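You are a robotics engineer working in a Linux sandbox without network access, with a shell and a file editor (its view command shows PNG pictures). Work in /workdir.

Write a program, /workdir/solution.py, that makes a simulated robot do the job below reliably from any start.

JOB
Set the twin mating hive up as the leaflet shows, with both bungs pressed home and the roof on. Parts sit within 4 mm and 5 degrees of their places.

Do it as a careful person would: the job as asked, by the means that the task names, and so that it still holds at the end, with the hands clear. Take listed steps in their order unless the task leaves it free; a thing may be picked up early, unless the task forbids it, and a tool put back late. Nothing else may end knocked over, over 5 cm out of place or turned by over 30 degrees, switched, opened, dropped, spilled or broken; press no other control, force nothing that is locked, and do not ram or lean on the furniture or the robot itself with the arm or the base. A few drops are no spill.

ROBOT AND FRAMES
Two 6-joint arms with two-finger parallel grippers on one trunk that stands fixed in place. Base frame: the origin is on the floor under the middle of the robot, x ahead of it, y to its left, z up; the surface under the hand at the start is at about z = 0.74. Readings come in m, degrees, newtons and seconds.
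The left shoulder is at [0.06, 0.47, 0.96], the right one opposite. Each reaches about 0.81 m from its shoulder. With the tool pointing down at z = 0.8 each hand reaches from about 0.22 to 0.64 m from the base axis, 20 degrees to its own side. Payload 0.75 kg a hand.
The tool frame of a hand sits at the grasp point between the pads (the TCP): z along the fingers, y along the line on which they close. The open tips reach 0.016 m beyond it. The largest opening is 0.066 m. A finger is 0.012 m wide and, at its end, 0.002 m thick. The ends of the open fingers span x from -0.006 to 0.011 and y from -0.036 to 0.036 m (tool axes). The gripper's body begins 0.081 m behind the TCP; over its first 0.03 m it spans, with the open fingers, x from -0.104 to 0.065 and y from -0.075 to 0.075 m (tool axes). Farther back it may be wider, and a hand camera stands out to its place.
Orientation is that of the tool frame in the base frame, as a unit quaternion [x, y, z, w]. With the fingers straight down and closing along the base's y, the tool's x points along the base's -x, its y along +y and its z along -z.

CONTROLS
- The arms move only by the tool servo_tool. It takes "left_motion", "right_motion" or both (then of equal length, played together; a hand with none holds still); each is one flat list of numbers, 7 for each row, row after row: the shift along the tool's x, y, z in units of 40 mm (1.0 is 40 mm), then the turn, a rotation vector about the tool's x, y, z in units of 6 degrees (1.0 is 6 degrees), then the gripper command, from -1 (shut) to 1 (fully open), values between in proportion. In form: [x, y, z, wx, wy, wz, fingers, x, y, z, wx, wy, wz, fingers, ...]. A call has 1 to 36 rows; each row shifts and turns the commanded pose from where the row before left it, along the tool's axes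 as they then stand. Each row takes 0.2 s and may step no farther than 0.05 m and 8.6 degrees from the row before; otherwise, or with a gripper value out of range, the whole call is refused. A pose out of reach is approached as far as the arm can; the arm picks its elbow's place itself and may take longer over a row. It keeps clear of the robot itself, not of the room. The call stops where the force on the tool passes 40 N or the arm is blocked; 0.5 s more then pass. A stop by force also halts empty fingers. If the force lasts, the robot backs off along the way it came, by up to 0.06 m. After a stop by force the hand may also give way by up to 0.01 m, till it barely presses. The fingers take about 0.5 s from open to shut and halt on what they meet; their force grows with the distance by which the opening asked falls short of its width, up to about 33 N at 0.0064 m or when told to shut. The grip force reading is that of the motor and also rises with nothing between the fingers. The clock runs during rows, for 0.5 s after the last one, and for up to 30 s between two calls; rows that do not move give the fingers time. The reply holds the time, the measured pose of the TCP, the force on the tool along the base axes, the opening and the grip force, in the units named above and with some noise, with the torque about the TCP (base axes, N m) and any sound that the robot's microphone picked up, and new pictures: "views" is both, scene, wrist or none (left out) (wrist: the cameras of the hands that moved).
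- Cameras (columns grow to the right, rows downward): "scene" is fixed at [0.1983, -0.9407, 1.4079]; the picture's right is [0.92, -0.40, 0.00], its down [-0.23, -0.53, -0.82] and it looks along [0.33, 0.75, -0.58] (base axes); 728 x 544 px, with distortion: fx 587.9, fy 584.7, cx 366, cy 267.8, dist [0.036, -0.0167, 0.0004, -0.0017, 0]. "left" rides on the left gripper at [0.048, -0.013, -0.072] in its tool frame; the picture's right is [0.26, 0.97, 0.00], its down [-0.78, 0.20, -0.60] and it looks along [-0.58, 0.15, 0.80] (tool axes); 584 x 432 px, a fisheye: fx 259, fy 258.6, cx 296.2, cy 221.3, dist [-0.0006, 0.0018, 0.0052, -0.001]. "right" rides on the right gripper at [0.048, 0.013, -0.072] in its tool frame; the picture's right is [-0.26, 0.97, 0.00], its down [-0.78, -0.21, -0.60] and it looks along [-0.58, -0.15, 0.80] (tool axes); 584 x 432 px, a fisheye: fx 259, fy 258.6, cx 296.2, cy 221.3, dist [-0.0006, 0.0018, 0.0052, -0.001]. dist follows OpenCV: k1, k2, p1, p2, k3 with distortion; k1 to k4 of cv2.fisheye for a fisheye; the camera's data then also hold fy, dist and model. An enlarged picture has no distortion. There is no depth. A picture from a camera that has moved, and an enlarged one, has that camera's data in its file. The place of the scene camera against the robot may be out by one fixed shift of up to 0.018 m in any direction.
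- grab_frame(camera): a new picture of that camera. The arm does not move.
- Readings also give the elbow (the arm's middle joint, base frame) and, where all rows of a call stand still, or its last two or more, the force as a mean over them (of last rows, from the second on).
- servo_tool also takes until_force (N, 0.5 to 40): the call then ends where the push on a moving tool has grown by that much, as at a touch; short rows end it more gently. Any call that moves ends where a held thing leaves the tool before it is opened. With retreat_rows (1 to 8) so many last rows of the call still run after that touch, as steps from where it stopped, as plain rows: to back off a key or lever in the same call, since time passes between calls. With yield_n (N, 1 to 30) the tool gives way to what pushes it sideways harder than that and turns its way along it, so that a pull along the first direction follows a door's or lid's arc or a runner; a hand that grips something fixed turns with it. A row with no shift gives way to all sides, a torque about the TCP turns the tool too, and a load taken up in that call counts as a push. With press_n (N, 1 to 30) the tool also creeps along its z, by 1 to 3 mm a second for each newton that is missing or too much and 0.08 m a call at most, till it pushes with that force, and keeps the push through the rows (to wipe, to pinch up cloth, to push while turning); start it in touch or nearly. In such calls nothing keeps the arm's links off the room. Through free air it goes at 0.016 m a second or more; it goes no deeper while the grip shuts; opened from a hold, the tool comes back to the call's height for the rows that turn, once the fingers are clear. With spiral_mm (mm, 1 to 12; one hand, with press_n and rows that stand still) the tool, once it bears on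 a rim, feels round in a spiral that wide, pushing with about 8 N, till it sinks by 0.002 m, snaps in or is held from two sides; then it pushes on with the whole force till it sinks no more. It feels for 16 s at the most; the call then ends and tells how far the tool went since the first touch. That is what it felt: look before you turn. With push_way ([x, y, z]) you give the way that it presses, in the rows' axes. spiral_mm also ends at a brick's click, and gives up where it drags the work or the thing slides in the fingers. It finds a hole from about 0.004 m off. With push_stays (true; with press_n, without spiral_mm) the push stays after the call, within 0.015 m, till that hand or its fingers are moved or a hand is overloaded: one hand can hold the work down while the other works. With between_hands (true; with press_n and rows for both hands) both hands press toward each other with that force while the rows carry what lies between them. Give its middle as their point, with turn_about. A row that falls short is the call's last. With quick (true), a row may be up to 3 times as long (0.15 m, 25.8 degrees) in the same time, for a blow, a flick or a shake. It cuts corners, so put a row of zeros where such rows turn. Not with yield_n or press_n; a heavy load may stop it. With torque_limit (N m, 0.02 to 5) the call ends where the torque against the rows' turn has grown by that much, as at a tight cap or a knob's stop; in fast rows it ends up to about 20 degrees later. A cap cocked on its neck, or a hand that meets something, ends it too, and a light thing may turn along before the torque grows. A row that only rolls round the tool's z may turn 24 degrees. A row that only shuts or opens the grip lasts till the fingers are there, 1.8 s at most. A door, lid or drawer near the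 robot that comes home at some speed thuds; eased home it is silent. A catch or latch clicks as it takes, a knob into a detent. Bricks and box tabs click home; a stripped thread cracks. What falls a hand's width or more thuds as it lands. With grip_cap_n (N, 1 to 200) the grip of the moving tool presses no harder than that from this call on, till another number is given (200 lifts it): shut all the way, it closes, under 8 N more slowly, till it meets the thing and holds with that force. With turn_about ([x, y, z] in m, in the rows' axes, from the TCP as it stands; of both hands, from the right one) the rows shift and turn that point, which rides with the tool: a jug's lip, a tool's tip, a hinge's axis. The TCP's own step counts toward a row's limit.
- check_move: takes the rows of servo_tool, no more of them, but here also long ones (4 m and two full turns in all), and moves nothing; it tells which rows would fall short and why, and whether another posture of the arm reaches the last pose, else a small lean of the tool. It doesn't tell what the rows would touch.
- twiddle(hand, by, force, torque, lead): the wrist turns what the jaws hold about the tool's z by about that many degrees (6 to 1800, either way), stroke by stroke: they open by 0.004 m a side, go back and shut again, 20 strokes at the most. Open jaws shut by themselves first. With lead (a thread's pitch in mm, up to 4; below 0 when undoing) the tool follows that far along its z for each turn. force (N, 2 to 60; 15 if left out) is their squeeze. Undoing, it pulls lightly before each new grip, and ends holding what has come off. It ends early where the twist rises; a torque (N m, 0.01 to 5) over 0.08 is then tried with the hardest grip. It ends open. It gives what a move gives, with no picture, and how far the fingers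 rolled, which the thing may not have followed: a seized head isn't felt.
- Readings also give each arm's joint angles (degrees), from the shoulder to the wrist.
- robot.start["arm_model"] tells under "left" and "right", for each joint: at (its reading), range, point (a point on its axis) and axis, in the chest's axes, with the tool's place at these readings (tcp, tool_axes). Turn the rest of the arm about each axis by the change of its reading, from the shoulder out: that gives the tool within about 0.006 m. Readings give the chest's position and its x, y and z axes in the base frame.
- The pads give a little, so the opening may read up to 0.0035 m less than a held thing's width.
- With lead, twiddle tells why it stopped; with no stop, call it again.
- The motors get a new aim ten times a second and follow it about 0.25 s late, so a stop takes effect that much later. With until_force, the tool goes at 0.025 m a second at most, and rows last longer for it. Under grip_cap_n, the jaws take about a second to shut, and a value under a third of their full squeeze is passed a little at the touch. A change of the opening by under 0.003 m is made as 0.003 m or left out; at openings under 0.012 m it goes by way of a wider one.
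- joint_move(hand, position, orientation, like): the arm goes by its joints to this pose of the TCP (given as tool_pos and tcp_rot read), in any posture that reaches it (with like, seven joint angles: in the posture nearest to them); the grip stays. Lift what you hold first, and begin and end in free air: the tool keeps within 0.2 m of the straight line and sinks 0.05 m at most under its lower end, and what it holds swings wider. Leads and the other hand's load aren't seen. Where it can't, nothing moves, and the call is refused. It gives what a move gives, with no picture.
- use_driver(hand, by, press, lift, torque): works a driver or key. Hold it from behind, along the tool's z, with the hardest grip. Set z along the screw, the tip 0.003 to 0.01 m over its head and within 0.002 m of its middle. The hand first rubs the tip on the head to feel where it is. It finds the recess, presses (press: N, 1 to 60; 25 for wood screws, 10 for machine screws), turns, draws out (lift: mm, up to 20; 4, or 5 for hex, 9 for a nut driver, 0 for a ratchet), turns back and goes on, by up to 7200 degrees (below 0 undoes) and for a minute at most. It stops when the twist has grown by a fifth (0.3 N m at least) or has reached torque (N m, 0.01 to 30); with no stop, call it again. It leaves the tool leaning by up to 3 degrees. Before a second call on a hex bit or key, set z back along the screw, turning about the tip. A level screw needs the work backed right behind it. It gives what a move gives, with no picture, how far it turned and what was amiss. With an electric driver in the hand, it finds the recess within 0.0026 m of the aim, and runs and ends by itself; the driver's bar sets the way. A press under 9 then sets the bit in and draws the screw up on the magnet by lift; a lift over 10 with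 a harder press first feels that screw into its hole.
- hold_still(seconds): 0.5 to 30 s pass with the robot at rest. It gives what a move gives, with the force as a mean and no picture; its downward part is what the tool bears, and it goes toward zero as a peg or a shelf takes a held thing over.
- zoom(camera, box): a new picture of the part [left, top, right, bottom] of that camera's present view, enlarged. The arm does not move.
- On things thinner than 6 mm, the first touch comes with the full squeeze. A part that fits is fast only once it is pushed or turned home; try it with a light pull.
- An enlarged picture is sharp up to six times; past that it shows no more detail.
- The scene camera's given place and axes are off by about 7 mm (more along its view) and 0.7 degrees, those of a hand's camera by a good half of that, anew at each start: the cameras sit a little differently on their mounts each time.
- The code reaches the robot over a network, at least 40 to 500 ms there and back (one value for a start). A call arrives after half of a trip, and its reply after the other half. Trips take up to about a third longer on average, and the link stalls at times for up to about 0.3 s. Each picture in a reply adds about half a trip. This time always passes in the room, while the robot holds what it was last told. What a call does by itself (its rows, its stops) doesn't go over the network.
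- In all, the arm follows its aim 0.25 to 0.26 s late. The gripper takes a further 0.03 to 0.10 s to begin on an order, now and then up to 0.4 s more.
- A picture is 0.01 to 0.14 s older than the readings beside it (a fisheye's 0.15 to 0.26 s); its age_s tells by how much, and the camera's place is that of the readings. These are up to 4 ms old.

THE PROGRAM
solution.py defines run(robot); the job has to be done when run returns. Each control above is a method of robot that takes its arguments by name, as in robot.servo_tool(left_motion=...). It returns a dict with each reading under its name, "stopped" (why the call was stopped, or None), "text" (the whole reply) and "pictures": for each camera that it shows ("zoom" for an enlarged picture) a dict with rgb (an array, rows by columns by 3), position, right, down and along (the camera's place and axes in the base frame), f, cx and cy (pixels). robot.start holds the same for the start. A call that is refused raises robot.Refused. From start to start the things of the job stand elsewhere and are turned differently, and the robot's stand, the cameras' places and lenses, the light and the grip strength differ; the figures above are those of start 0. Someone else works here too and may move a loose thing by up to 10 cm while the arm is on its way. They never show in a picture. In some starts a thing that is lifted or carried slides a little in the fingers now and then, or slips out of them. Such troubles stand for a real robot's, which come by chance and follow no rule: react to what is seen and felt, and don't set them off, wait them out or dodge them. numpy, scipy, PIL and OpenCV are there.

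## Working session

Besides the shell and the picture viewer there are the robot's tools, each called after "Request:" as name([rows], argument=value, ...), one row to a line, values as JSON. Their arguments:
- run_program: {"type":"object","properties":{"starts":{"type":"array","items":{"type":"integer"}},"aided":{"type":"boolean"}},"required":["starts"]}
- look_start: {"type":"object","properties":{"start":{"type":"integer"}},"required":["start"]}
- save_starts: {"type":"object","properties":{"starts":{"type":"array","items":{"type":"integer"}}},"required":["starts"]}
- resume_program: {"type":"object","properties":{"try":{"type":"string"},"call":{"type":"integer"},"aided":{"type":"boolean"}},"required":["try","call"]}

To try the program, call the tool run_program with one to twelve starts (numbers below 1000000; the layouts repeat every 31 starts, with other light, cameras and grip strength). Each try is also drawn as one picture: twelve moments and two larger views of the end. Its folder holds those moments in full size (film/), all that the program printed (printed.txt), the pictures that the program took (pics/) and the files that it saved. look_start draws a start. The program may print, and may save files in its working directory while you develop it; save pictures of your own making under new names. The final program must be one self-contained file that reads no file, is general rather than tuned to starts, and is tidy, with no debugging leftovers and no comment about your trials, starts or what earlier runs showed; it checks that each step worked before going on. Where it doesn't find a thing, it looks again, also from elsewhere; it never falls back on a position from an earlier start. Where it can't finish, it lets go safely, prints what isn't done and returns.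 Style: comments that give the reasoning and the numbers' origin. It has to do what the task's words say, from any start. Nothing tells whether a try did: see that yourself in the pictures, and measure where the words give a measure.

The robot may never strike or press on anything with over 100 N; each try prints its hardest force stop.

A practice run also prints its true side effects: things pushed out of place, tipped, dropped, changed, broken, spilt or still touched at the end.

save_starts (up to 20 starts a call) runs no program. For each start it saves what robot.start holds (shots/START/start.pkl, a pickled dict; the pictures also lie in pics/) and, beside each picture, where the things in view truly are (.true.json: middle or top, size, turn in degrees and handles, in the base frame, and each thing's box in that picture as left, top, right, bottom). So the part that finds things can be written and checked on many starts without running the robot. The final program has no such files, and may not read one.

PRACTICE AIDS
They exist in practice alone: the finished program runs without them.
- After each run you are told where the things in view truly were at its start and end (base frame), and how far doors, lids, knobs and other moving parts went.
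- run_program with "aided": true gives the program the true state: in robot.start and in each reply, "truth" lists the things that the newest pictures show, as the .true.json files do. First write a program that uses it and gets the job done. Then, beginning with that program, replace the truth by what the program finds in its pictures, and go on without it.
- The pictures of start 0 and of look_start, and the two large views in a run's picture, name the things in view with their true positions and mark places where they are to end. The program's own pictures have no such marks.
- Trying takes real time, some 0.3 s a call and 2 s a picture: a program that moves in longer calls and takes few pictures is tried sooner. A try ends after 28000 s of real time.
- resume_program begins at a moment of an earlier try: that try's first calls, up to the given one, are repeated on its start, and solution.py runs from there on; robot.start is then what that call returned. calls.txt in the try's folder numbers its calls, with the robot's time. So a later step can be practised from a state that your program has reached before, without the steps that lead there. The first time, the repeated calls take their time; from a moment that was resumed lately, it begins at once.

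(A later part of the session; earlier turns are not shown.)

```bash
cd /workdir && cat src/70_motion.py src/75_seeking.py
```

```text
# ---------------------------------------------------------------------------------------------
# Moving.  The joints stick: each one follows only once its command has crossed a band of friction.
# The program keeps count of where in that band each command stands and crosses it when a joint
# has to turn round; what is left it takes out by the readings.
# ---------------------------------------------------------------------------------------------

FRICTION = np.radians([0.12, 0.66, 0.18, 0.1, 0.12, 0.1])       # half of each band, a little under its measure
SAG = np.radians([0, 0.55, 0, 0, 0, 0])                         # reading less command in the band's middle
SMALLEST_STEP = np.radians([0.03, 0.06, 0.08, 0.3, 0.3, 0.3])     # the wrist's joints move in jerks of this size
FAST, SLOW, CREEP = 0.03, 0.012, 0.004                          # metres in one row of 0.2 s
DRAWN_IN = np.radians([0, -20, 110, 0, 70, 0])


class Trouble(Exception):
    """A step did not go as planned."""


class Mover(Looker):
    def __init__(self, robot):
        super().__init__(robot)
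        for arm in self.arms.values():
            arm.command, arm.slack, arm.fingers, arm.load = arm.read, np.zeros(6), 1.0, None
            arm.resting = self.resting_posture(arm.hand)

    # ---- room for the hands ----

    def hand_probes(self, opening):
        return hand_probes(self.robot_shapes, opening)

    def load_probes(self, name, held):
        points = apply(held, self.nodes[name].shape.probes)
        return np.c_[points, np.zeros(len(points))]

    def around(self, *without):
        """The things that no hand holds."""
        return [name for name in self.things if name not in (*without, *(arm.load for arm in self.arms.values()))]

    def solids(self, names):
        return [(self.nodes[name].shape, self.pose(name)) for name in names]

    def hand_bodies(self, tool, opening):
        parts = self.robot_shapes
        return ([(parts[side], tool @ shift(y=side * opening / 2)) for side in (-1, 1)]
                + [(parts["palm"], tool), (parts["camera"], tool)])

    def arm_bodies(self, hand):
        arm = self.arms[hand]
        found = self.hand_bodies(self.pose(hand), arm.opening) + [(self.robot_shapes["forearm"], links(arm.angles, hand)[3])]
        return found + ([(self.nodes[arm.load].shape, self.pose(arm.load))] if arm.load else [])

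    # ---- single calls ----

    def anchor(self, hand):
        """The robot does not tell its command, and a sum of rows drifts; in free air the readings give it."""
        arm = self.arms[hand]
        arm.command = forward(arm.angles - SAG + arm.slack, hand)

    def send(self, hand, commands, fingers=None, **options):
        """Plays commanded poses; two still rows at the end let the arm come to rest before a picture."""
        arm = self.arms[hand]
        commands = np.concatenate([[arm.command], commands, [commands[-1]] * 2])
        steps = difference(commands[:-1], commands[1:]) / np.repeat([40 * MM, 6 * DEG], 3)
        fingers = np.broadcast_to(arm.fingers if fingers is None else fingers, len(steps))
        rows, arm.fingers = np.c_[steps, fingers], fingers[-1]
        for first in range(0, len(rows), 36):
            part = rows[first:first + 36]
            reply = self.robot.servo_tool(**{f"{hand}_motion": part.ravel().tolist()}, **options)
            self.note(reply)
            arm.command = commands[first + len(part)]
            short = [key for key in reply if "out of reach" in key]
            if reply["stopped"] or short:
                self.anchor(hand)
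                raise Trouble(f"the {hand} arm stopped: {reply['stopped'] or reply[short[0]]}")
        return reply

    def play(self, hand, path, pace, afresh=False):
        """Leads the readings along a path of joint angles, starting and ending softly.

        afresh: the command's lead over the readings, as left by pressing on something, is given up.
        """
        arm = self.arms[hand]
        path = np.vstack([arm.angles, path])
        tools = forward(path, hand)
        distances, angles = gap(tools[:-1], tools[1:])
        turning = np.maximum(angles, abs(np.diff(path, axis=0)).max(1)) / (5 * DEG * np.sqrt(pace / FAST))
        rows = np.r_[0, np.cumsum(np.maximum(distances / pace, turning) + 1e-9)]
        speeds = np.arange(1.0, np.ceil(rows[-1] + min(rows[-1], 2)) + 1)
        speeds = np.minimum(np.minimum(speeds, speeds[::-1]), 3)
        done = np.cumsum(speeds) / speeds.sum()
        wanted = np.stack([np.interp(done * rows[-1], rows, joint) for joint in path.T], 1)
        lead = solve(arm.command, hand) - arm.angles - arm.slack
        commands, before = [], arm.angles
        for share, angles in zip(done, wanted):
            arm.slack = np.clip(arm.slack + 2 * FRICTION * (angles - before) / SMALLEST_STEP, -FRICTION, FRICTION)
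            commands.append(angles + arm.slack + lead - afresh * share * (lead + SAG))
            before = angles
        self.send(hand, forward(np.array(commands), hand))

    def set_opening(self, hand, opening):
        self.send(hand, [self.arms[hand].command], np.clip(2 * opening / FULL_OPENING - 1, -1, 1))

    # ---- short, exact moves ----

    def glide(self, hand, tool, pace=SLOW, point=PINCH, afresh=False):
        """Takes the hand to a true pose, with a point of it going straight."""
        arm = self.arms[hand]
        goal = self.reading_for(hand, tool)
        change = solve(goal, hand) - arm.angles
        if (change + arm.angles < LOWEST - 8 * DEG).any() or (change + arm.angles > HIGHEST + 8 * DEG).any():
            raise Trouble(f"the {hand} arm cannot reach that far")
        # Wrist joints with less than a jerk to go stay put; the big joints bring the point to its place.
        change[3:][abs(change[3:]) < SMALLEST_STEP[3:]] = 0
        about = pose(p=point)
        for _ in range(2):
            angles = arm.angles + change
            slope = adjoint(inverse(about))[:3] @ jacobian(angles, hand)[:, :3]
            change[:3] += np.linalg.solve(slope, difference(forward(angles, hand) @ about, goal @ about)[:3])
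        goal = forward(arm.angles + change, hand)
        count = 2 + int(gap(arm.read, goal)[0] / 0.02 + gap(arm.read, goal)[1] / (10 * DEG))
        path = solve(blend(arm.read @ about, goal @ about, np.linspace(0, 1, count)[1:]) @ inverse(about), hand)
        self.play(hand, path, pace, afresh)

    def miss(self, hand, tool, point=PINCH):
        """How far a point of the hand lies off its place, in the base's axes, and the hand's turn off its own."""
        now = self.pose(hand)
        return apply(now, point) - apply(tool, point), gap(now, tool)[1]

    def settle(self, hand, tool, within, pace=SLOW, point=PINCH, tries=6, height=5 * MM):
        """Glides to a pose and corrects until the point is within a distance of its place.

        The shoulder's wide band of friction makes the height coarser than the rest, so a height
        that is near enough is left alone.
        """
        for attempt in range(tries + 1):
            off, angle = self.miss(hand, tool, point)
            if np.linalg.norm(off[:2]) < within and abs(off[2]) < height and angle < 0.6 * DEG + within / 0.25:
                return True
            if attempt < tries:
                self.glide(hand, shift(z=off[2] * (abs(off[2]) < 0.7 * height)) @ tool, pace, point)
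        return False

    def press(self, hand, force, rows=6, sway=None, way=-UP):
        """Lets the hand sink until it pushes with a force; sway lists shifts to go through meanwhile."""
        arm = self.arms[hand]
        before, shifts = arm.angles, np.zeros((rows, 3)) if sway is None else sway
        self.send(hand, pose(p=shifts) @ arm.command, press_n=force, push_way=(way @ arm.read[:3, :3]).tolist())
        arm.slack = np.clip(arm.slack + 2 * FRICTION * (arm.angles - before) / SMALLEST_STEP, -FRICTION, FRICTION)
        self.anchor(hand)

    # ---- long moves ----

    def ways(self, hand, start, end):
        """Joint paths between two postures, the plainest first."""
        count = 4 + int(abs(end - start).max() / (4 * DEG))
        shares = np.linspace(0, 1, count)[:, None]
        straight = start + (end - start) * shares
        # With the arm's own turn taken out, the hand can turn about one axis: a load then stays level.
        first, last = (turn(2, -angles[0]) @ forward(angles, hand)[:3, :3] for angles in (start, end))
        spin = Rotation.from_matrix(last @ first.T).as_rotvec()
        wrists = links(straight, hand)[4][:, :3, 3]
        for lift in (0, 0.04, 0.08, 0.14):
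            raised = wrists + lift * np.minimum(4 * np.minimum(shares, 1 - shares), 1) * UP
            turns = [turn(2, straight[:, 0]) @ Rotation.from_rotvec(shares * vector).as_matrix() @ first
                     for vector in (spin, spin - 2 * np.pi * unit(spin))]
            for R in turns + [forward(straight, hand)[:, :3, :3]]:
                path = solve(pose(R, raised) @ shift(z=HAND_LENGTH), hand)
                if (abs(np.diff(path, axis=0)).max() < 25 * DEG and (path > LOWEST - 8 * DEG).all()
                        and (path < HIGHEST + 8 * DEG).all()):
                    yield path
            if not lift:
                yield straight

    def route(self, hand, start, end):
        """A path that is as clear of everything as its two ends allow, or None."""
        arm = self.arms[hand]
        probes = self.hand_probes(arm.opening)
        if arm.load:
            probes = np.vstack([probes, self.load_probes(arm.load, self.nodes[arm.load].local)])
        obstacles = self.solids(self.around()) + self.arm_bodies(OTHER_HAND[hand])
        error = inverse(arm.read) @ self.pose(hand)
        for path in self.ways(hand, start, end):
            tools = forward(path, hand) @ error
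            room = clearance(tools, probes, obstacles)
            from_ends = [np.linalg.norm(tools[:, :3, 3] - tools[i, :3, 3], axis=1) / 6 + room[i] - 3 * MM for i in (0, -1)]
            if (room > np.minimum(np.minimum(*from_ends), 0.018)).all():
                return path
        return None

    def travel(self, hand, tool):
        """Takes the hand, and what it holds, through free air to a true pose."""
        start, end = self.arms[hand].angles, solve(self.reading_for(hand, tool), hand)
        path = self.route(hand, start, end)
        # Otherwise the arm draws in and rises, swings, and reaches out again.
        for height in (0.5, 1.0):
            if path is None:
                drawn = [np.r_[angles[0], angles[1:3] + height * (DRAWN_IN - angles)[1:3], angles[3:]] for angles in (start, end)]
                legs = [self.route(hand, a, b) for a, b in itertools.pairwise([start, *drawn, end])]
                path = np.vstack(legs) if all(leg is not None for leg in legs) else None
        if path is None:
            raise Trouble(f"the {hand} arm finds no free way")
        self.play(hand, path, FAST, afresh=True)
        self.anchor(hand)

    def resting_posture(self, hand):
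        """The arm turned outwards, so that it hides as little of the bench from the scene camera as it can."""
        view, parts = self.pose("scene camera"), self.robot_shapes
        spots = np.stack(np.meshgrid(np.linspace(0.24, 0.8, 20), np.linspace(-0.7, 0.6, 40), TABLE_Z), -1).reshape(-1, 3)
        rays = apply(inverse(view), spots)

        def hidden(angles):
            frames = links(angles, hand)
            bodies = [(parts["upper arm"], frames[1]), (parts["forearm"], frames[3])] + self.hand_bodies(frames[6], FULL_OPENING)
            return np.sum(trace(bodies, view, rays)[1] >= 0) + 3 * abs(angles[0])

        return min((np.radians([-SIDE[hand] * waist, lean, elbow, 0, 60, 0]) for waist in (45, 70, 90, 110, 125)
                    for lean, elbow in ((-20, 110), (15, 90), (-45, 135))), key=hidden)

    def rest(self, hand):
        arm = self.arms[hand]
        if abs(arm.angles - arm.resting).max() > 12 * DEG:
            self.travel(hand, forward(arm.resting, hand))


# ---------------------------------------------------------------------------------------------
# Looking about with the hands' cameras.
# ---------------------------------------------------------------------------------------------

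class Seeker(Mover):
    def view_from(self, hand, target, distance, preferred):
        """A free hand pose whose camera looks at a point from near a direction, or None."""
        count, rng = 1500, self.rng
        R = (turn(2, rng.uniform(-np.pi, np.pi, count)) @ turn(0, np.pi + rng.uniform(0.1, 1.0, count))
             @ turn(2, rng.uniform(-np.pi, np.pi, count)))
        cameras = pose(R, target - distance * R[:, :, 2])
        tools = cameras @ inverse(self.nodes[f"{hand} camera"].local)
        angles = solve(tools, hand)
        cost = strain(angles) + 0.3 * abs(angles[:, [3, 5]]).sum(1) - 4 * R[:, :, 2] @ unit(preferred)
        best = np.argsort(cost)[:60]
        room = clearance(tools[best], self.hand_probes(self.arms[hand].opening), self.solids(self.around()))
        # Things not yet found are no taller than this, the flask and the leaflet apart.
        best = best[(room > 0.02) & np.isfinite(cost[best]) & (tools[best, 2, 3] > TABLE_Z + 0.16)]
        return tools[best[0]] if len(best) else None

    def review(self, camera, names):
        """Looks at things; those that are gone become missing."""
        for name, seen in self.look(camera, names).items():
            if seen is False:
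                self.lose(name)

    def unseated(self):
        return [name for name in self.around(*ROUGH) if name not in self.seated]

    def look_from(self, hand, tool):
        self.rest(OTHER_HAND[hand])
        self.travel(hand, tool)
        self.look(hand, self.unseated())
        if self.missing:
            self.discover(hand)

    def survey(self):
        """The first look round.  Seeing the same things through all three cameras also ties these together."""
        for hand in HANDS:
            self.rest(hand)
        self.discover("scene")
        for hand, (x, y) in itertools.product(HANDS, ((0.45, 0.35), (0.5, 0.08))):
            self.look_from(hand, self.view_from(hand, np.array([x, -y * SIDE[hand], 0.76]), 0.36, [0.6, 0.2 * SIDE[hand], -1]))

    def in_view(self, view, spots, bodies, widest):
        seen = apply(inverse(view), spots)
        shown = np.flatnonzero(unit(seen)[:, 2] > np.cos(widest))
        return shown[trace(bodies, view, seen[shown] / seen[shown, 2:])[0] > seen[shown, 2] - 0.01]

    def seek(self, wanted, views=8):
        """Looks for things through the scene camera, then from wherever a hand sees most of what is left."""
        for hand in HANDS:
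            self.rest(hand)
        self.discover("scene")
        low, high = self.bench_span(SURE_BENCH)
        spots = BENCH_GRID[::2, ::2].reshape(-1, 3) + 0.01 * UP
        spots = spots[((spots[:, :2] > low) & (spots[:, :2] < high)).all(1) & (spots[:, 0] < 0.8)]
        odds, things = np.ones(len(spots)), self.solids(self.around())
        for place, _ in self.missing.values():
            if place is not None:
                odds += 60 * np.exp(-0.5 * (np.linalg.norm((spots - place)[:, :2], axis=1) / 0.08) ** 2)
        odds[self.in_view(self.pose("scene camera"), spots, self.bodies(), 0.55)] *= 0.2
        for _ in range(views):
            if not any(name in self.missing for name in wanted):
                return
            choices = []
            for target, hand in itertools.product(self.rng.choice(spots, 10, p=odds / odds.sum()), HANDS):
                tool = None if self.arms[hand].load else self.view_from(hand, target, 0.3, self.rng.normal(size=3) - 2 * UP)
                if tool is not None:
                    view = tool @ self.nodes[f"{hand} camera"].local
                    shown = self.in_view(view, spots, things + self.hand_bodies(tool, self.arms[hand].opening)[:2], 0.55)
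                    choices.append((hand, tool, shown[np.linalg.norm(spots[shown] - view[:3, 3], axis=1) < 0.42]))
            if choices:
                hand, tool, shown = max(choices, key=lambda choice: odds[choice[2]].sum())
                odds[shown] *= 0.15
                self.look_from(hand, tool)
```

```bash
cd /workdir && cat src/80_handling.py
```

```text
# ---------------------------------------------------------------------------------------------
# Taking hold of things, putting them aside, and passing them from hand to hand.  Ways to do so
# are compared by a cost; an easy hold costs about 2.
# ---------------------------------------------------------------------------------------------

BACK_OFF = 0.05             # a hand comes and goes this far along its fingers
SQUEEZE = 0.005             # the opening may read 3.5 mm less than a held thing's width, known to 1.5 mm
REGRASP, IN_THE_WAY = 16, 25        # putting a thing down to take it anew; putting another aside first

Plan = collections.namedtuple("Plan", "cost hand name grip tool width")


class Handler(Seeker):
    def __init__(self, robot):
        super().__init__(robot)
        self.grips = {kind: Grips(kind, self.shapes[kind], self.robot_shapes) for kind in PINCHES}
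        self.tried, self.keep_clear = [], []

    # ---- rating holds ----

    def loose(self, *without):
        """The things that could be put aside."""
        return [name for name in self.around(*without) if kind_of(name) in RESTS and name not in self.seated]

    def reach_cost(self, hand, *tools):
        """The strain of passing through several stacks of tool poses, one after the other."""
        angles = np.array([solve(stack, hand) for stack in tools])
        swing = abs(angles - angles[0]).max((0, -1))
        return strain(angles).max(0) + np.where(swing < 60 * DEG, (swing / (40 * DEG)) ** 2, np.inf)

    def rooms_for(self, tools, opening, names):
        """The hand's least clearances from the bench and from some things, on its way to these poses."""
        probes, solids = self.hand_probes(opening), self.solids(names)
        return np.min([clearances(tools @ shift(z=-back), probes, solids) for back in (0, 0.02, BACK_OFF)], axis=0)

    def rate(self, hand, tools, openings, lift, names, loose=()):
        """The cost of each tool pose among some things, and of the straight way up from there."""
        cost = self.reach_cost(hand, tools, shift(z=lift) @ tools, tools @ shift(z=-BACK_OFF))
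        openings, movable = np.broadcast_to(openings, cost.shape), np.array([[name in loose] for name in (None, *names)])
        for opening in np.unique(openings[np.isfinite(cost)]):
            some = np.flatnonzero(np.isfinite(cost) & (openings == opening))
            rooms = self.rooms_for(tools[some], opening, names)
            cost[some] += np.where(rooms > np.where(movable, MM, -2 * MM), (np.maximum(6 * MM - rooms, 0) / (4 * MM)) ** 2,
                                   np.where(movable, IN_THE_WAY, np.inf)).sum(0)
        # The hand's camera sees most from above.
        return cost + 0.5 * (1 - tools[:, 2, 0]) + 0.7 * (1 + tools[:, 2, 2])

    def lift_for(self, name):
        """How far a thing has to rise to be free of all round it."""
        lifts = np.array([0.025, 0.04, 0.06, 0.08, 0.1, 0.12])
        probes = self.load_probes(name, np.eye(4))
        room = clearance(pose(p=np.outer(lifts, UP)) @ self.pose(name), probes, self.solids(self.around(name)))
        return lifts[np.argmax(room > min(0.012, room.max() - MM))]

    def plan_taking(self, name, values=None, loose=()):
        """The best way to take a thing; values tell for each hand what each hold costs from then on."""
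        kind, M, lift, plans = kind_of(name), self.pose(name), self.lift_for(name), []
        grips = self.grips[kind]
        for skew in (0, 20, -20, 40, -40):
            tools, widths, base = grips.tools, grips.widths, grips.costs + abs(skew) / 3
            if skew:
                # Where no hold is within reach, wide open fingers come askew and turn a light thing as they shut.
                if min(plan.cost for plan in plans) < IN_THE_WAY or kind not in ("slide", "feeder", "cover"):
                    break
                about = pose(p=apply(M @ tools, PINCH))
                tools = inverse(M) @ about @ standing(0, 0, 0, skew * DEG) @ inverse(about) @ M @ tools
                widths = np.minimum(widths + 0.02, FULL_OPENING - 0.01)
                for width in np.unique(widths):
                    some = (widths == width) & (abs((M @ tools)[:, 2, 1]) < 0.25)
                    base[widths == width] += np.where(some[widths == width], 0, np.inf)
                    base[some] += np.where(self.rooms_for(M @ tools[some], width + 0.01, [name])[1] > 2 * MM, 0, np.inf)
            for hand in HANDS:
                cost = base + (0 if values is None else values[hand])
                some = np.flatnonzero(np.isfinite(cost))
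                cost[some] += self.rate(hand, M @ tools[some], widths[some] + 0.01, lift, self.around(name), loose)
                # A hold that was used on this thing before has not done the job.
                for plan in self.tried:
                    if (plan.hand, plan.name) == (hand, name):
                        distance, angle = gap(plan.tool, tools)
                        cost += 3 * np.exp(-distance / 0.03 - angle / (30 * DEG))
                best = np.argmin(cost)
                plans.append(Plan(cost[best], hand, name, best, tools[best], widths[best]))
        return min(plans, key=lambda plan: plan.cost)

    def in_the_way(self, tool, opening, loose):
        """The loose things that a hand would touch on its way to a pose; that way is noted to be kept clear."""
        points = apply(np.array([tool, tool @ shift(z=-BACK_OFF)]), self.hand_probes(opening)[:, :3]).reshape(-1, 3)
        blockers = [name for name, room in zip(loose, self.rooms_for(tool, opening, loose)[1:]) if room <= MM]
        if blockers:
            self.keep_clear.append(footprint(points[points[:, 2] < points[:, 2].min() + 0.09]))
        return blockers

    def pick_up(self, plan, pinned=()):
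        """Takes a thing as planned, or else the first thing that has to be put aside for that."""
        if not np.isfinite(plan.cost):
            raise Trouble(f"no hand can get at the {plan.name}")
        pinned = (*pinned, plan.name)
        blockers = self.in_the_way(self.pose(plan.name) @ plan.tool, plan.width + 0.01, self.loose(*pinned))
        if blockers and plan.cost >= IN_THE_WAY:
            self.pick_up_any(blockers, pinned)
        else:
            self.take(plan)

    def pick_up_any(self, names, pinned=()):
        plans = [self.plan_taking(name, None, self.loose(name, *pinned)) for name in names]
        self.pick_up(min(plans, key=lambda plan: plan.cost), pinned)

    # ---- one hand ----

    def inspect(self, hand, name, *more):
        """Looks through the hand's camera at a thing, and at others if they show."""
        gone = [other for other, seen in self.look(hand, [*more, name]).items() if seen is False and other not in FIXTURES]
        for other in gone:
            if other in self.around():
                self.lose(other)
        if gone:
            raise Trouble(f"the {gone[0]} is not where it was")

    def neighbours(self, name):
        """What may have been moved into the way, or helps to tell where the hand is."""
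        return [other for other in self.unseated()
                if other != name and ground_gap(self.footprint(name), self.footprint(other)) < 0.1]

    def reach_for(self, hand, name, tool, width):
        """Brings the open fingers round a thing, correcting by what the hand's camera shows."""
        # The fingers open as far as leaves equal room inside and outside of them.
        openings = np.minimum(width + np.array([0.026, 0.02, 0.015, 0.01]), FULL_OPENING)
        rooms = [min(self.rooms_for(self.pose(name) @ tool, opening, self.around(name)).min(), (opening - width) / 2)
                 for opening in openings]
        self.set_opening(hand, openings[np.argmax(rooms)])
        self.travel(hand, self.pose(name) @ tool @ shift(z=-BACK_OFF))
        before = self.pose(name)
        self.inspect(hand, name, *self.neighbours(name))
        if gap(before @ tool, self.pose(name) @ tool)[0] > 0.02:
            raise Trouble(f"the {name} has moved")
        self.glide(hand, self.pose(name) @ tool @ shift(z=-0.02))
        self.inspect(hand, name)
        self.settle(hand, self.pose(name) @ tool @ shift(z=-0.02), 2 * MM)
        self.glide(hand, self.pose(name) @ tool, CREEP)
        if np.linalg.norm(self.miss(hand, self.pose(name) @ tool)[0]) > 0.012:
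            raise Trouble(f"the {hand} hand does not get round the {name}")
        self.settle(hand, self.pose(name) @ tool, 1.8 * MM, CREEP, tries=3, height=2 * MM)

    def grip(self, hand, name, grip):
        """Shuts the fingers on a thing; it then lies centred between them and flat against their pads."""
        arm, grips = self.arms[hand], self.grips[kind_of(name)]
        tool, width = grips.tools[grip], grips.widths[grip]
        self.set_opening(hand, 0)
        if not max(width - SQUEEZE, MM) < arm.opening < width + 3 * MM:
            raise Trouble(f"the {hand} hand missed the {name}")
        about = pose(p=PINCH)
        off = difference(about, inverse(self.pose(hand)) @ self.pose(name) @ tool @ about) * [1, 0, 1, 0, 1, 0]
        held = about @ motion(off) @ inverse(about) @ inverse(tool)
        own = adjoint(inverse(held) @ about)
        self.add(name, hand, held, own @ spread([1.5, 0.5, 1.5], [2, 2.5, 2]) @ own.T, self.nodes[name].shape)
        self.nodes[name].play = own @ spread([3, 0.3, 3], [1.5, 5, 1.5]) @ own.T
        arm.load, arm.width = name, width

    def take(self, plan):
        hand, lift = plan.hand, self.lift_for(plan.name)
        self.tried.append(plan)
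        self.rest(OTHER_HAND[hand])
        self.reach_for(hand, plan.name, plan.tool, plan.width)
        self.grip(hand, plan.name, plan.grip)
        self.glide(hand, shift(z=lift) @ self.pose(hand))
        self.check_load(hand)

    def holds(self, hand):
        arm = self.arms[hand]
        return arm.opening > max(arm.width - SQUEEZE, MM)

    def check_load(self, hand):
        if not self.holds(hand):
            raise Trouble(f"the {self.arms[hand].load} slipped out of the {hand} hand")
        self.inspect(hand, self.arms[hand].load)

    def withdraw(self, hand, opening):
        """Opens the fingers and draws them back along themselves."""
        self.set_opening(hand, opening)
        self.glide(hand, self.pose(hand) @ shift(z=-0.02), CREEP)
        self.glide(hand, self.pose(hand) @ shift(z=0.02 - BACK_OFF), afresh=True)
        self.anchor(hand)

    def let_go(self, hand, parent=None, leeway=0.009):
        arm = self.arms[hand]
        name, arm.load = arm.load, None
        self.attach(name, parent)
        self.loosen(name, spread(1.5, 1.5))
        self.nodes[name].play = FREE_PLAY
        if parent is None and self.pose(name)[2, 2] > 0.98:
            self.level(name)
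        self.withdraw(hand, arm.width + leeway)

    # ---- putting things down ----

    def bench_gap(self, prints):
        """How far footprints stay inside the bench's edges."""
        low, high = self.bench_span()
        return (np.r_[high, -low] - prints[..., ::len(COMPASS) // 4]).min(-1)

    def free_spots(self, hand, count=12000):
        """Poses on bare bench at which the hand can leave what it holds, the best first, and their costs."""
        name, rng = self.arms[hand].load, self.rng
        shape, held = self.nodes[name].shape, inverse(self.nodes[name].local)
        R = turn(2, rng.uniform(-np.pi, np.pi, count)) @ turn(0, rng.choice(RESTS.get(kind_of(name), (-90, 90)), count) * DEG)
        spots = lying(shape, R, *rng.choice(BENCH_GRID[self.bench_seen], count).T[:2])
        spots = spots[np.isfinite(strain(solve(spots @ held, hand)))]
        prints = footprint(apply(spots, shape.hull))
        gaps = np.min([self.bench_gap(prints)] + [ground_gap(prints, zone) + 0.01 for zone in self.keep_clear]
                      + [ground_gap(prints, self.footprint(other)) for other in self.around()], axis=0)
        cells = np.rint((apply(spots, shape.samples)[..., :2] - BENCH_GRID[0, 0, :2]) / 0.01).astype(int)
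        bare = self.bench_seen[tuple(np.clip(cells, 0, np.array(self.bench_seen.shape) - 1).T)].mean(0)
        good = (gaps > 0.015) & (bare > 0.8)
        spots, cost = spots[good], (np.maximum(0.06 - gaps[good], 0) / 0.015) ** 2
        cost += np.linalg.norm(spots[:, :2, 3] - self.pose(name)[:2, 3], axis=1) / 0.15
        cost += self.rate(hand, spots @ held, self.arms[hand].width + 0.01, 0.04, self.around())
        order = np.argsort(cost)[:min(400, np.isfinite(cost).sum())]
        return spots[order], cost[order]

    def choose_spot(self, hand, values):
        """The free spot from which the thing is best taken again."""
        name = self.arms[hand].load
        grips, (spots, costs) = self.grips[kind_of(name)], self.free_spots(hand)
        if not len(spots):
            raise Trouble(f"there is no room to put the {name} down")
        # First by the arms' reach alone, then exactly for the best few.
        later = np.full(len(spots), 100.0)
        for tilt, taker in itertools.product(np.unique(spots[:, 2, 1].round(2)), HANDS):
            some = np.flatnonzero(spots[:, 2, 1].round(2) == tilt)
            value = grips.costs + (0 if values is None else values[taker])
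            holds = np.flatnonzero(grips.off_bench(spots[some[0]]) & np.isfinite(value))
            holds = holds[np.argsort(value[holds] + self.rng.uniform(0, 4, len(holds)))[:120]]
            cost = strain(solve(spots[some, None] @ grips.tools[holds], taker)) + value[holds]
            later[some] = np.minimum(later[some], cost.min(1, initial=np.inf))

        def total(index):
            with self.imagining({name: spots[index]}):
                return costs[index] + min(self.plan_taking(name, values).cost, 100)

        return spots[min(np.argsort(costs + later)[:5], key=total)]

    def put_down(self, hand, values=None):
        name = self.arms[hand].load
        spot = self.choose_spot(hand, values)

        def aim(height):
            return shift(z=height) @ spot @ inverse(self.nodes[name].local)

        self.rest(OTHER_HAND[hand])
        self.travel(hand, aim(0.04))
        self.inspect(hand, name, *self.neighbours(name))
        self.glide(hand, aim(0.012))
        self.settle(hand, aim(0.012), 4 * MM, tries=2)
        self.glide(hand, aim(0.002), CREEP)
        self.press(hand, 2)
        self.let_go(hand, leeway=0.014)
        self.inspect(hand, name)

    # ---- two hands ----

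    def meeting(self, giver, held, tool):
        """Where in the air a thing is best passed on, and the cost; held and tool are the two holds."""
        count, taker = 4000, OTHER_HAND[giver]
        places = self.rng.uniform((0.26, -0.16, 0.98), (0.42, 0.16, 1.08), (count, 3))
        given = pose(Rotation.random(count, self.rng).as_matrix(), places)
        M = given @ inverse(held)
        tools = {giver: given, taker: M @ tool}
        cost = sum(self.reach_cost(hand, stack, stack @ shift(z=-BACK_OFF)) + abs(solve(stack, hand)[:, 3:]).sum(1) / 6
                   for hand, stack in tools.items())
        # Each wrist stays on its own side and over the thing, and the thing hangs as upright as it can.
        left, right = (apply(tools[hand], -HAND_LENGTH * UP) for hand in HANDS)
        cost += 1 - M[:, 2, 2] + np.where((left[:, 1] - right[:, 1] > 0.24) & (np.minimum(left, right)[:, 2] > 0.98), 0, np.inf)
        return M[np.argmin(cost)], cost.min()

    def passing_costs(self, giver, values):
        """The cost of handing a thing over, for each hold of the taker's."""
        arm = self.arms[giver]
        grips, held = self.grips[kind_of(arm.load)], inverse(self.nodes[arm.load].local)
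        return values[OTHER_HAND[giver]] + grips.costs + passing_cost(grips.beside(held[None], np.array([arm.width]))[0])

    def pass_on(self, giver, costs):
        taker, arm = OTHER_HAND[giver], self.arms[giver]
        name = arm.load
        grips, held = self.grips[kind_of(name)], inverse(self.nodes[name].local)
        plans = [(*self.meeting(giver, held, grips.tools[grip]), grip) for grip in np.argsort(costs)[:25]]
        M, cost, grip = min(plans, key=lambda plan: plan[1] + costs[plan[2]])
        if not np.isfinite(cost + costs[grip]):
            raise Trouble(f"the {name} cannot be handed over")
        self.rest(taker)
        self.travel(giver, M @ held)
        self.check_load(giver)
        self.reach_for(taker, name, grips.tools[grip], grips.widths[grip])
        self.grip(taker, name, grip)
        arm.load = None
        self.withdraw(giver, arm.width + 0.016)
        self.check_load(taker)
        self.rest(giver)
```

```bash
cd /workdir && cat src/85_fitting.py src/90_job.py
```

```text
# ---------------------------------------------------------------------------------------------
# Setting the parts into the hive.
# ---------------------------------------------------------------------------------------------

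# A part goes through one or two narrows on its way down.  For each: the height over its seat at
# which it would first touch, the height by which it is through, the level of the edge that has to
# enter, and how exactly that is lined up (mm).
NARROWS = {
    "divider": [(105, 85, 0, 0.8)],
    "feeder": [(86, 60, 0, 2.5), (13, 0, 73, 1)],
    "frame": [(96, 70, 0, 2.5), (13, 0, 83, 1)],
    "slide": [(32, 0, 0, 0.8)],
    "cover": [(4.5, 0, 0, 1)],
    "bung": [(6, 0, 0, 0.8)],
    "roof": [(21, 0, 0, 1.2)],
}
LINE_UP = 9 * MM        # the height of a hand is good to about 5 mm
FINGERTIP = np.array([4.6, 0, 15.5]) * MM

Seat = collections.namedtuple("Seat", "base local")


class Fitter(Handler):
    def seat_pose(self, seat):
        return self.pose(seat.base) @ seat.local

    def free_seats(self, kind):
        seats = [Seat("hive", M) for M in SEATS[kind]]
        if kind == "bung":
            # A bung follows its cover's hole: its 6 mm stem goes into a board whose top is at 10 mm.
            seats = [Seat(name, shift(z=4 * MM)) for name in self.seated if kind_of(name) == "cover"]
        taken = [self.seat_pose(seat)[:3, 3] for name, seat in self.seated.items() if kind_of(name) == kind]
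        return [seat for seat in seats if all(np.linalg.norm(self.seat_pose(seat)[:3, 3] - place) > 0.01 for place in taken)]

    def setting_costs(self, hand, kind, tools, widths, names, loose=()):
        """For each hold the cost of its best free seat, and that seat."""
        # Any turn of a bung is as good as another: its holds cover them all, a single hold needs them all.
        turns = likenesses(kind)[:1 if kind == "bung" and len(tools) > 1 else None]
        seats = [Seat(base, local @ turned) for base, local in self.free_seats(kind) for turned in turns]
        # Beside a frame there is little room for the fingers; it may drop the last bit.
        raised = shift(z=3 * MM * (kind in ("frame", "feeder")))
        costs = np.array([self.rate(hand, raised @ self.seat_pose(seat) @ tools, widths + 0.003, HOVER[kind], names, loose)
                          for seat in seats])
        return costs.min(0), [seats[index] for index in costs.argmin(0)]

    def values(self, kind, loose=()):
        """For each hand and hold: what it still costs to get a part into a seat; and the best such setting."""
        grips, values, settings = self.grips[kind], {}, []
        names = [name for name in self.around() if kind_of(name) != kind or name in self.seated]
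        tools, widths = grips.tools[grips.fit], grips.widths[grips.fit]
        for hand in HANDS:
            values[hand] = np.full(len(grips.tools), np.inf)
            costs, seats = self.setting_costs(hand, kind, tools, widths, names, loose)
            values[hand][grips.fit], best = costs, np.argmin(costs)
            settings.append((costs[best], self.seat_pose(seats[best]) @ tools[best], widths[best] + 0.003))
        if kind == "bung":
            heights = apply(grips.tools, -UP)[:, 2:].round(3), grips.tools[:, 2, :1].round(3)
            alike = (heights[0] == heights[0].T) & (heights[1] == heights[1].T)
            values = {hand: np.where(alike, value, np.inf).min(1) for hand, value in values.items()}
        for _ in range(2):
            values = {hand: np.minimum(values[hand], (grips.passing_costs + values[OTHER_HAND[hand]] + grips.costs).min(1))
                      for hand in HANDS}
        return values, min(settings, key=lambda setting: setting[0])

    def regrasp_cost(self, kind, values):
        """What it costs to go on from a hold by putting the part down on the bench first."""
        grips = self.grips[kind]
        costs = [(value + grips.costs)[grips.off_bench(lying(self.shapes[kind], turn(0, tilt * DEG)))].min()
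                 for tilt in RESTS.get(kind, ()) for value in values.values()]
        return REGRASP + min(costs, default=np.inf)

    def fetch(self, kind):
        """Takes a part of a kind, or something that is in its way."""
        values, (cost, *_) = self.values(kind)
        if not np.isfinite(cost):
            cost, tool, opening = self.values(kind, self.loose())[1]
            blockers = self.in_the_way(tool, opening, self.loose())
            if not np.isfinite(cost) or not blockers:
                raise Trouble(f"no hand can reach the place of a {kind}")
            return self.pick_up_any(blockers)
        values = {hand: np.minimum(value, self.regrasp_cost(kind, values)) for hand, value in values.items()}
        names = [name for name in self.unseated() if kind_of(name) == kind]
        # One that lies amiss in the hive comes first.
        amiss = [name for name in names if ground_gap(self.footprint(name), self.footprint("hive")) < -0.01]
        plans = [self.plan_taking(name, values, self.loose(name)) for name in amiss or names]
        self.pick_up(min(plans, key=lambda plan: plan.cost))

    def deliver(self, hand):
        """Sets a held part in its seat, or else brings it into a better hold."""
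        arm = self.arms[hand]
        kind, held = kind_of(arm.load), inverse(self.nodes[arm.load].local)
        (cost,), (seat,) = self.setting_costs(hand, kind, held[None], arm.width, self.around())
        if cost > 8:
            values = self.values(kind)[0]
            passing, regrasp = self.passing_costs(hand, values), self.regrasp_cost(kind, values)
            if passing.min() < min(cost - 3, regrasp):
                return self.pass_on(hand, passing)
            if regrasp < cost or not np.isfinite(cost):
                return self.put_down(hand, values)
        self.set_in(hand, arm.load, seat)

    def off_seat(self, name, seat):
        """A part's shift and turn off a seat; a bung may be turned any way about its axis."""
        M = self.relative(name, seat.base)[0]
        turned = Rotation.from_matrix(M[:3, :3] @ seat.local[:3, :3].T).as_rotvec()
        return M[:3, 3] - seat.local[:3, 3], turned * [1, 1, kind_of(name) != "bung"]

    def watch(self, hand, name, seat, scene=True):
        """Looks at a held part and its seat together, through the hand's camera and the scene's."""
        bases = sorted({"hive", seat.base}, reverse=True)
        self.inspect(hand, name, *bases)
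        if scene:
            self.look("scene", [*bases, name], self.corners(name))

    def aim(self, name, seat, height):
        return shift(z=height) @ self.seat_pose(seat) @ inverse(self.nodes[name].local)

    def line_up(self, hand, name, seat, height, point, within):
        """Moves and looks in turn until a look finds nothing more to correct."""
        for attempt in range(4):
            self.settle(hand, self.aim(name, seat, height), within, point=point)
            self.watch(hand, name, seat, scene=not attempt and within < 2 * MM)
            if self.settle(hand, self.aim(name, seat, height), 1.4 * within, point=point, tries=0, height=7 * MM):
                return

    def lower(self, hand, name, seat, touch, through, point):
        """Lowers a part through a narrows, lightly pushing and, if it catches, swaying it."""
        def height():
            return self.off_seat(name, seat)[0][2]

        self.glide(hand, self.aim(name, seat, max(touch - 3 * MM, 2 * MM)), CREEP, point)
        if through:
            self.glide(hand, self.aim(name, seat, max(through, height() - 0.012)), CREEP, point)
        else:
            self.press(hand, 3, rows=4 + int(height() / (3 * MM)))
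        goal = touch - 7 * MM if through else min(5 * MM, touch / 2)
        for reach in (2, 3.5):
            if height() > goal:
                angles = np.linspace(0, 4 * np.pi, 17)[1:, None]
                circle = np.c_[np.cos(angles), np.sin(angles), 0 * angles] * reach * MM * np.minimum(angles / np.pi, 1)
                self.press(hand, 2, sway=np.vstack([circle, np.zeros(3)]))
        return height() < goal

    def set_in(self, hand, name, seat):
        kind = kind_of(name)
        self.rest(OTHER_HAND[hand])
        self.travel(hand, self.aim(name, seat, HOVER[kind] + 0.005))
        self.watch(hand, name, seat, scene=False)
        for touch, through, level, within in NARROWS[kind]:
            point = apply(self.nodes[name].local, level * MM * UP)
            for _ in range(3):
                self.line_up(hand, name, seat, touch * MM + LINE_UP, point, within * MM)
                if self.lower(hand, name, seat, touch * MM, through * MM, point):
                    break
            else:
                raise Trouble(f"the {name} does not go in")
        if kind == "divider":
            self.glide(hand, self.aim(name, seat, 0.012), CREEP)
            self.press(hand, 4, rows=8)
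        self.watch(hand, name, seat)
        self.let_go(hand, seat.base)
        if kind == "bung":
            self.press_home(hand, name)
        self.check_seat(name, seat, (hand, "scene"))

    def press_home(self, hand, name):
        """Pushes on the middle of a bung with shut fingers, as upright as the arm can hold them."""
        count, rng = 2000, self.rng
        self.set_opening(hand, 0)
        self.inspect(hand, name)
        tilts = rng.uniform(0, 60 * DEG, count)
        R = turn(2, rng.uniform(-np.pi, np.pi, count)) @ turn(1, np.pi - tilts) @ turn(2, rng.choice((0, np.pi), count))
        top = apply(self.pose(name), self.nodes[name].shape.high * UP)
        tools = pose(R, top) @ pose(p=-FINGERTIP)
        cost = self.rate(hand, tools, 0, 0.02, self.around(name)) + (tilts / (25 * DEG)) ** 2
        tool = tools[np.argmin(cost + gap(self.pose(hand), tools)[1])]
        tool = inverse(self.pose(name)) @ tool
        self.travel(hand, shift(z=0.025) @ self.pose(name) @ tool)
        self.inspect(hand, name)
        self.settle(hand, shift(z=LINE_UP) @ self.pose(name) @ tool, 2 * MM, point=FINGERTIP)
        self.glide(hand, self.pose(name) @ tool, CREEP, FINGERTIP)
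        self.press(hand, 30, rows=12)
        self.glide(hand, shift(z=0.03) @ self.pose(hand), afresh=True)
        self.set_opening(hand, 0.05)

    def check_seat(self, name, seat, cameras):
        """Sets the guess that a part has gone home against the guess that it is still where it was left."""
        node = self.nodes[name]
        pictures = [self.shoot(camera, self.corners(name) if camera == "scene" else None) for camera in cameras]
        for picture in pictures:
            self.track(picture, "hive")
        guesses, scores = [(seat.local, spread(0.8, 0.7)), (node.local, spread(3, 3))], []
        for M, cov in guesses:
            self.add(name, seat.base, M, cov, node.shape)
            matches = [self.match(picture, name) for picture in pictures]
            scores.append(np.mean([match.score if match.count >= 25 else NO_EDGE for match in matches]))
        self.add(name, seat.base, *guesses[int(scores[1] > scores[0] + 0.1)], node.shape)
        self.nodes[name].play = FREE_PLAY
        seen = [self.track(picture, name) for picture in pictures]
        off, turned = self.off_seat(name, seat)
        self.seated.pop(name, None)
        if not any(seen):
            self.lose(name)
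            raise Trouble(f"the {name} does not show in its place")
        # The job allows 4 mm and 5 degrees; the rest is left for the error of seeing.
        if np.linalg.norm(off) > 3.5 * MM or abs(off[2]) > 2.2 * MM or np.linalg.norm(turned) > 4 * DEG:
            raise Trouble(f"the {name} does not sit right")
        self.seated[name] = seat


# ---------------------------------------------------------------------------------------------
# The job.  Each step is chosen afresh from what is believed, so after any trouble the program
# only has to get its hands clear and its belief right again.
# ---------------------------------------------------------------------------------------------

PATIENCE = 30           # steps without a part more in its seat


class Builder(Siter):
    def __init__(self, robot):
        super().__init__(robot)
        self.sited, self.sought = False, set()

    def next_kind(self):
        return next((kind for kind in SEATS if self.free_seats(kind)), None)

    def step(self):
        """Does the next thing that is to be done; False once there is none."""
        holder = next((hand for hand in HANDS if self.arms[hand].load), None)
        needed = [name for name in self.missing if name not in (*ROUGH, "slide stand")]
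        if needed and not (holder and "hive" in self.things):
            self.seek(needed)
            if any(name in self.missing for name in needed):
                raise Trouble(f"the {next(name for name in needed if name in self.missing)} is nowhere to be seen")
        elif holder and self.sited and kind_of(self.arms[holder].load) == self.next_kind():
            self.deliver(holder)
        elif holder:
            self.put_down(holder)
        elif self.next_kind():
            self.keep_clear = []
            self.review("scene", [name for name in self.unseated() if name not in FIXTURES])
            if any(name not in (*ROUGH, "slide stand") for name in self.missing):
                return True
            if self.sited:
                self.fetch(self.next_kind())
            else:
                self.sited = not self.move_hive()
        else:
            return False
        return True

    def refit(self, hand):
        """Finds a thing again that has turned or slid between the fingers."""
        name = self.arms[hand].load
        node, picture, about = self.nodes[name], self.shoot(hand), pose(p=PINCH)
        held, guesses = node.local, []
        for angle in sorted(np.arange(-100, 101, 20) * DEG, key=abs):
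            node.local = about @ pose(turn(1, angle)) @ inverse(about) @ held
            match = self.match(picture, name, 6 * node.play)
            if match.count >= 25 and match.support > SURE:
                guesses.append((match.score - 0.2 * abs(angle), match))
        node.local = held
        if guesses:
            match = max(guesses, key=lambda guess: guess[0])[1]
            node.local = self.nodes[f"{hand} camera"].local @ match.seen
            self.loosen(name, 4 * node.play)
            self.absorb(name, match)
        return bool(guesses)

    def recover(self):
        """Gets the hands clear of everything, and finds out what they still hold."""
        self.note(self.robot.hold_still(seconds=0.6))
        for hand, arm in sorted(self.arms.items(), key=lambda item: item[1].load is not None):
            with contextlib.suppress(Trouble):
                if arm.load and not self.holds(hand):
                    name, arm.load = arm.load, None
                    self.attach(name, None)
                    self.lose(name)
                if arm.load == "hive":
                    self.let_go(hand, leeway=0.016)
                elif arm.load:
                    if self.look(hand, [arm.load])[arm.load] is False:
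                        self.refit(hand)
                    self.glide(hand, shift(z=self.lift_for(arm.load)) @ self.pose(hand), afresh=True)
                elif abs(arm.angles - arm.resting).max() > 12 * DEG:
                    self.withdraw(hand, max(arm.opening + 0.01, FULL_OPENING * (arm.fingers + 1) / 2))

    def work(self):
        """Goes on step by step until the job is done or stops getting on; returns what was last amiss."""
        best, idle, amiss = 0, 0, None
        while idle < PATIENCE:
            try:
                if not self.step():
                    return None
            except (Trouble, self.robot.Refused) as trouble:
                amiss, idle = str(trouble), idle + 2
                self.recover()
            best, idle = max(best, len(self.seated)), 0 if len(self.seated) > best else idle + 1
        return amiss or "the work did not get on"

    def finish(self):
        """Leaves nothing in the hands and the hands clear."""
        for hand in HANDS:
            with contextlib.suppress(Trouble, self.robot.Refused):
                if self.arms[hand].load:
                    self.put_down(hand)
                self.rest(hand)


def run(robot):
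    builder = Builder(robot)
    builder.survey()
    amiss = builder.work()
    builder.finish()
    if amiss:
        left = [kind for kind, seats in SEATS.items() if sum(kind_of(name) == kind for name in builder.seated) < len(seats)]
        print(f"Not done: {amiss}.  Still to be set: {', '.join(left)}.")
```

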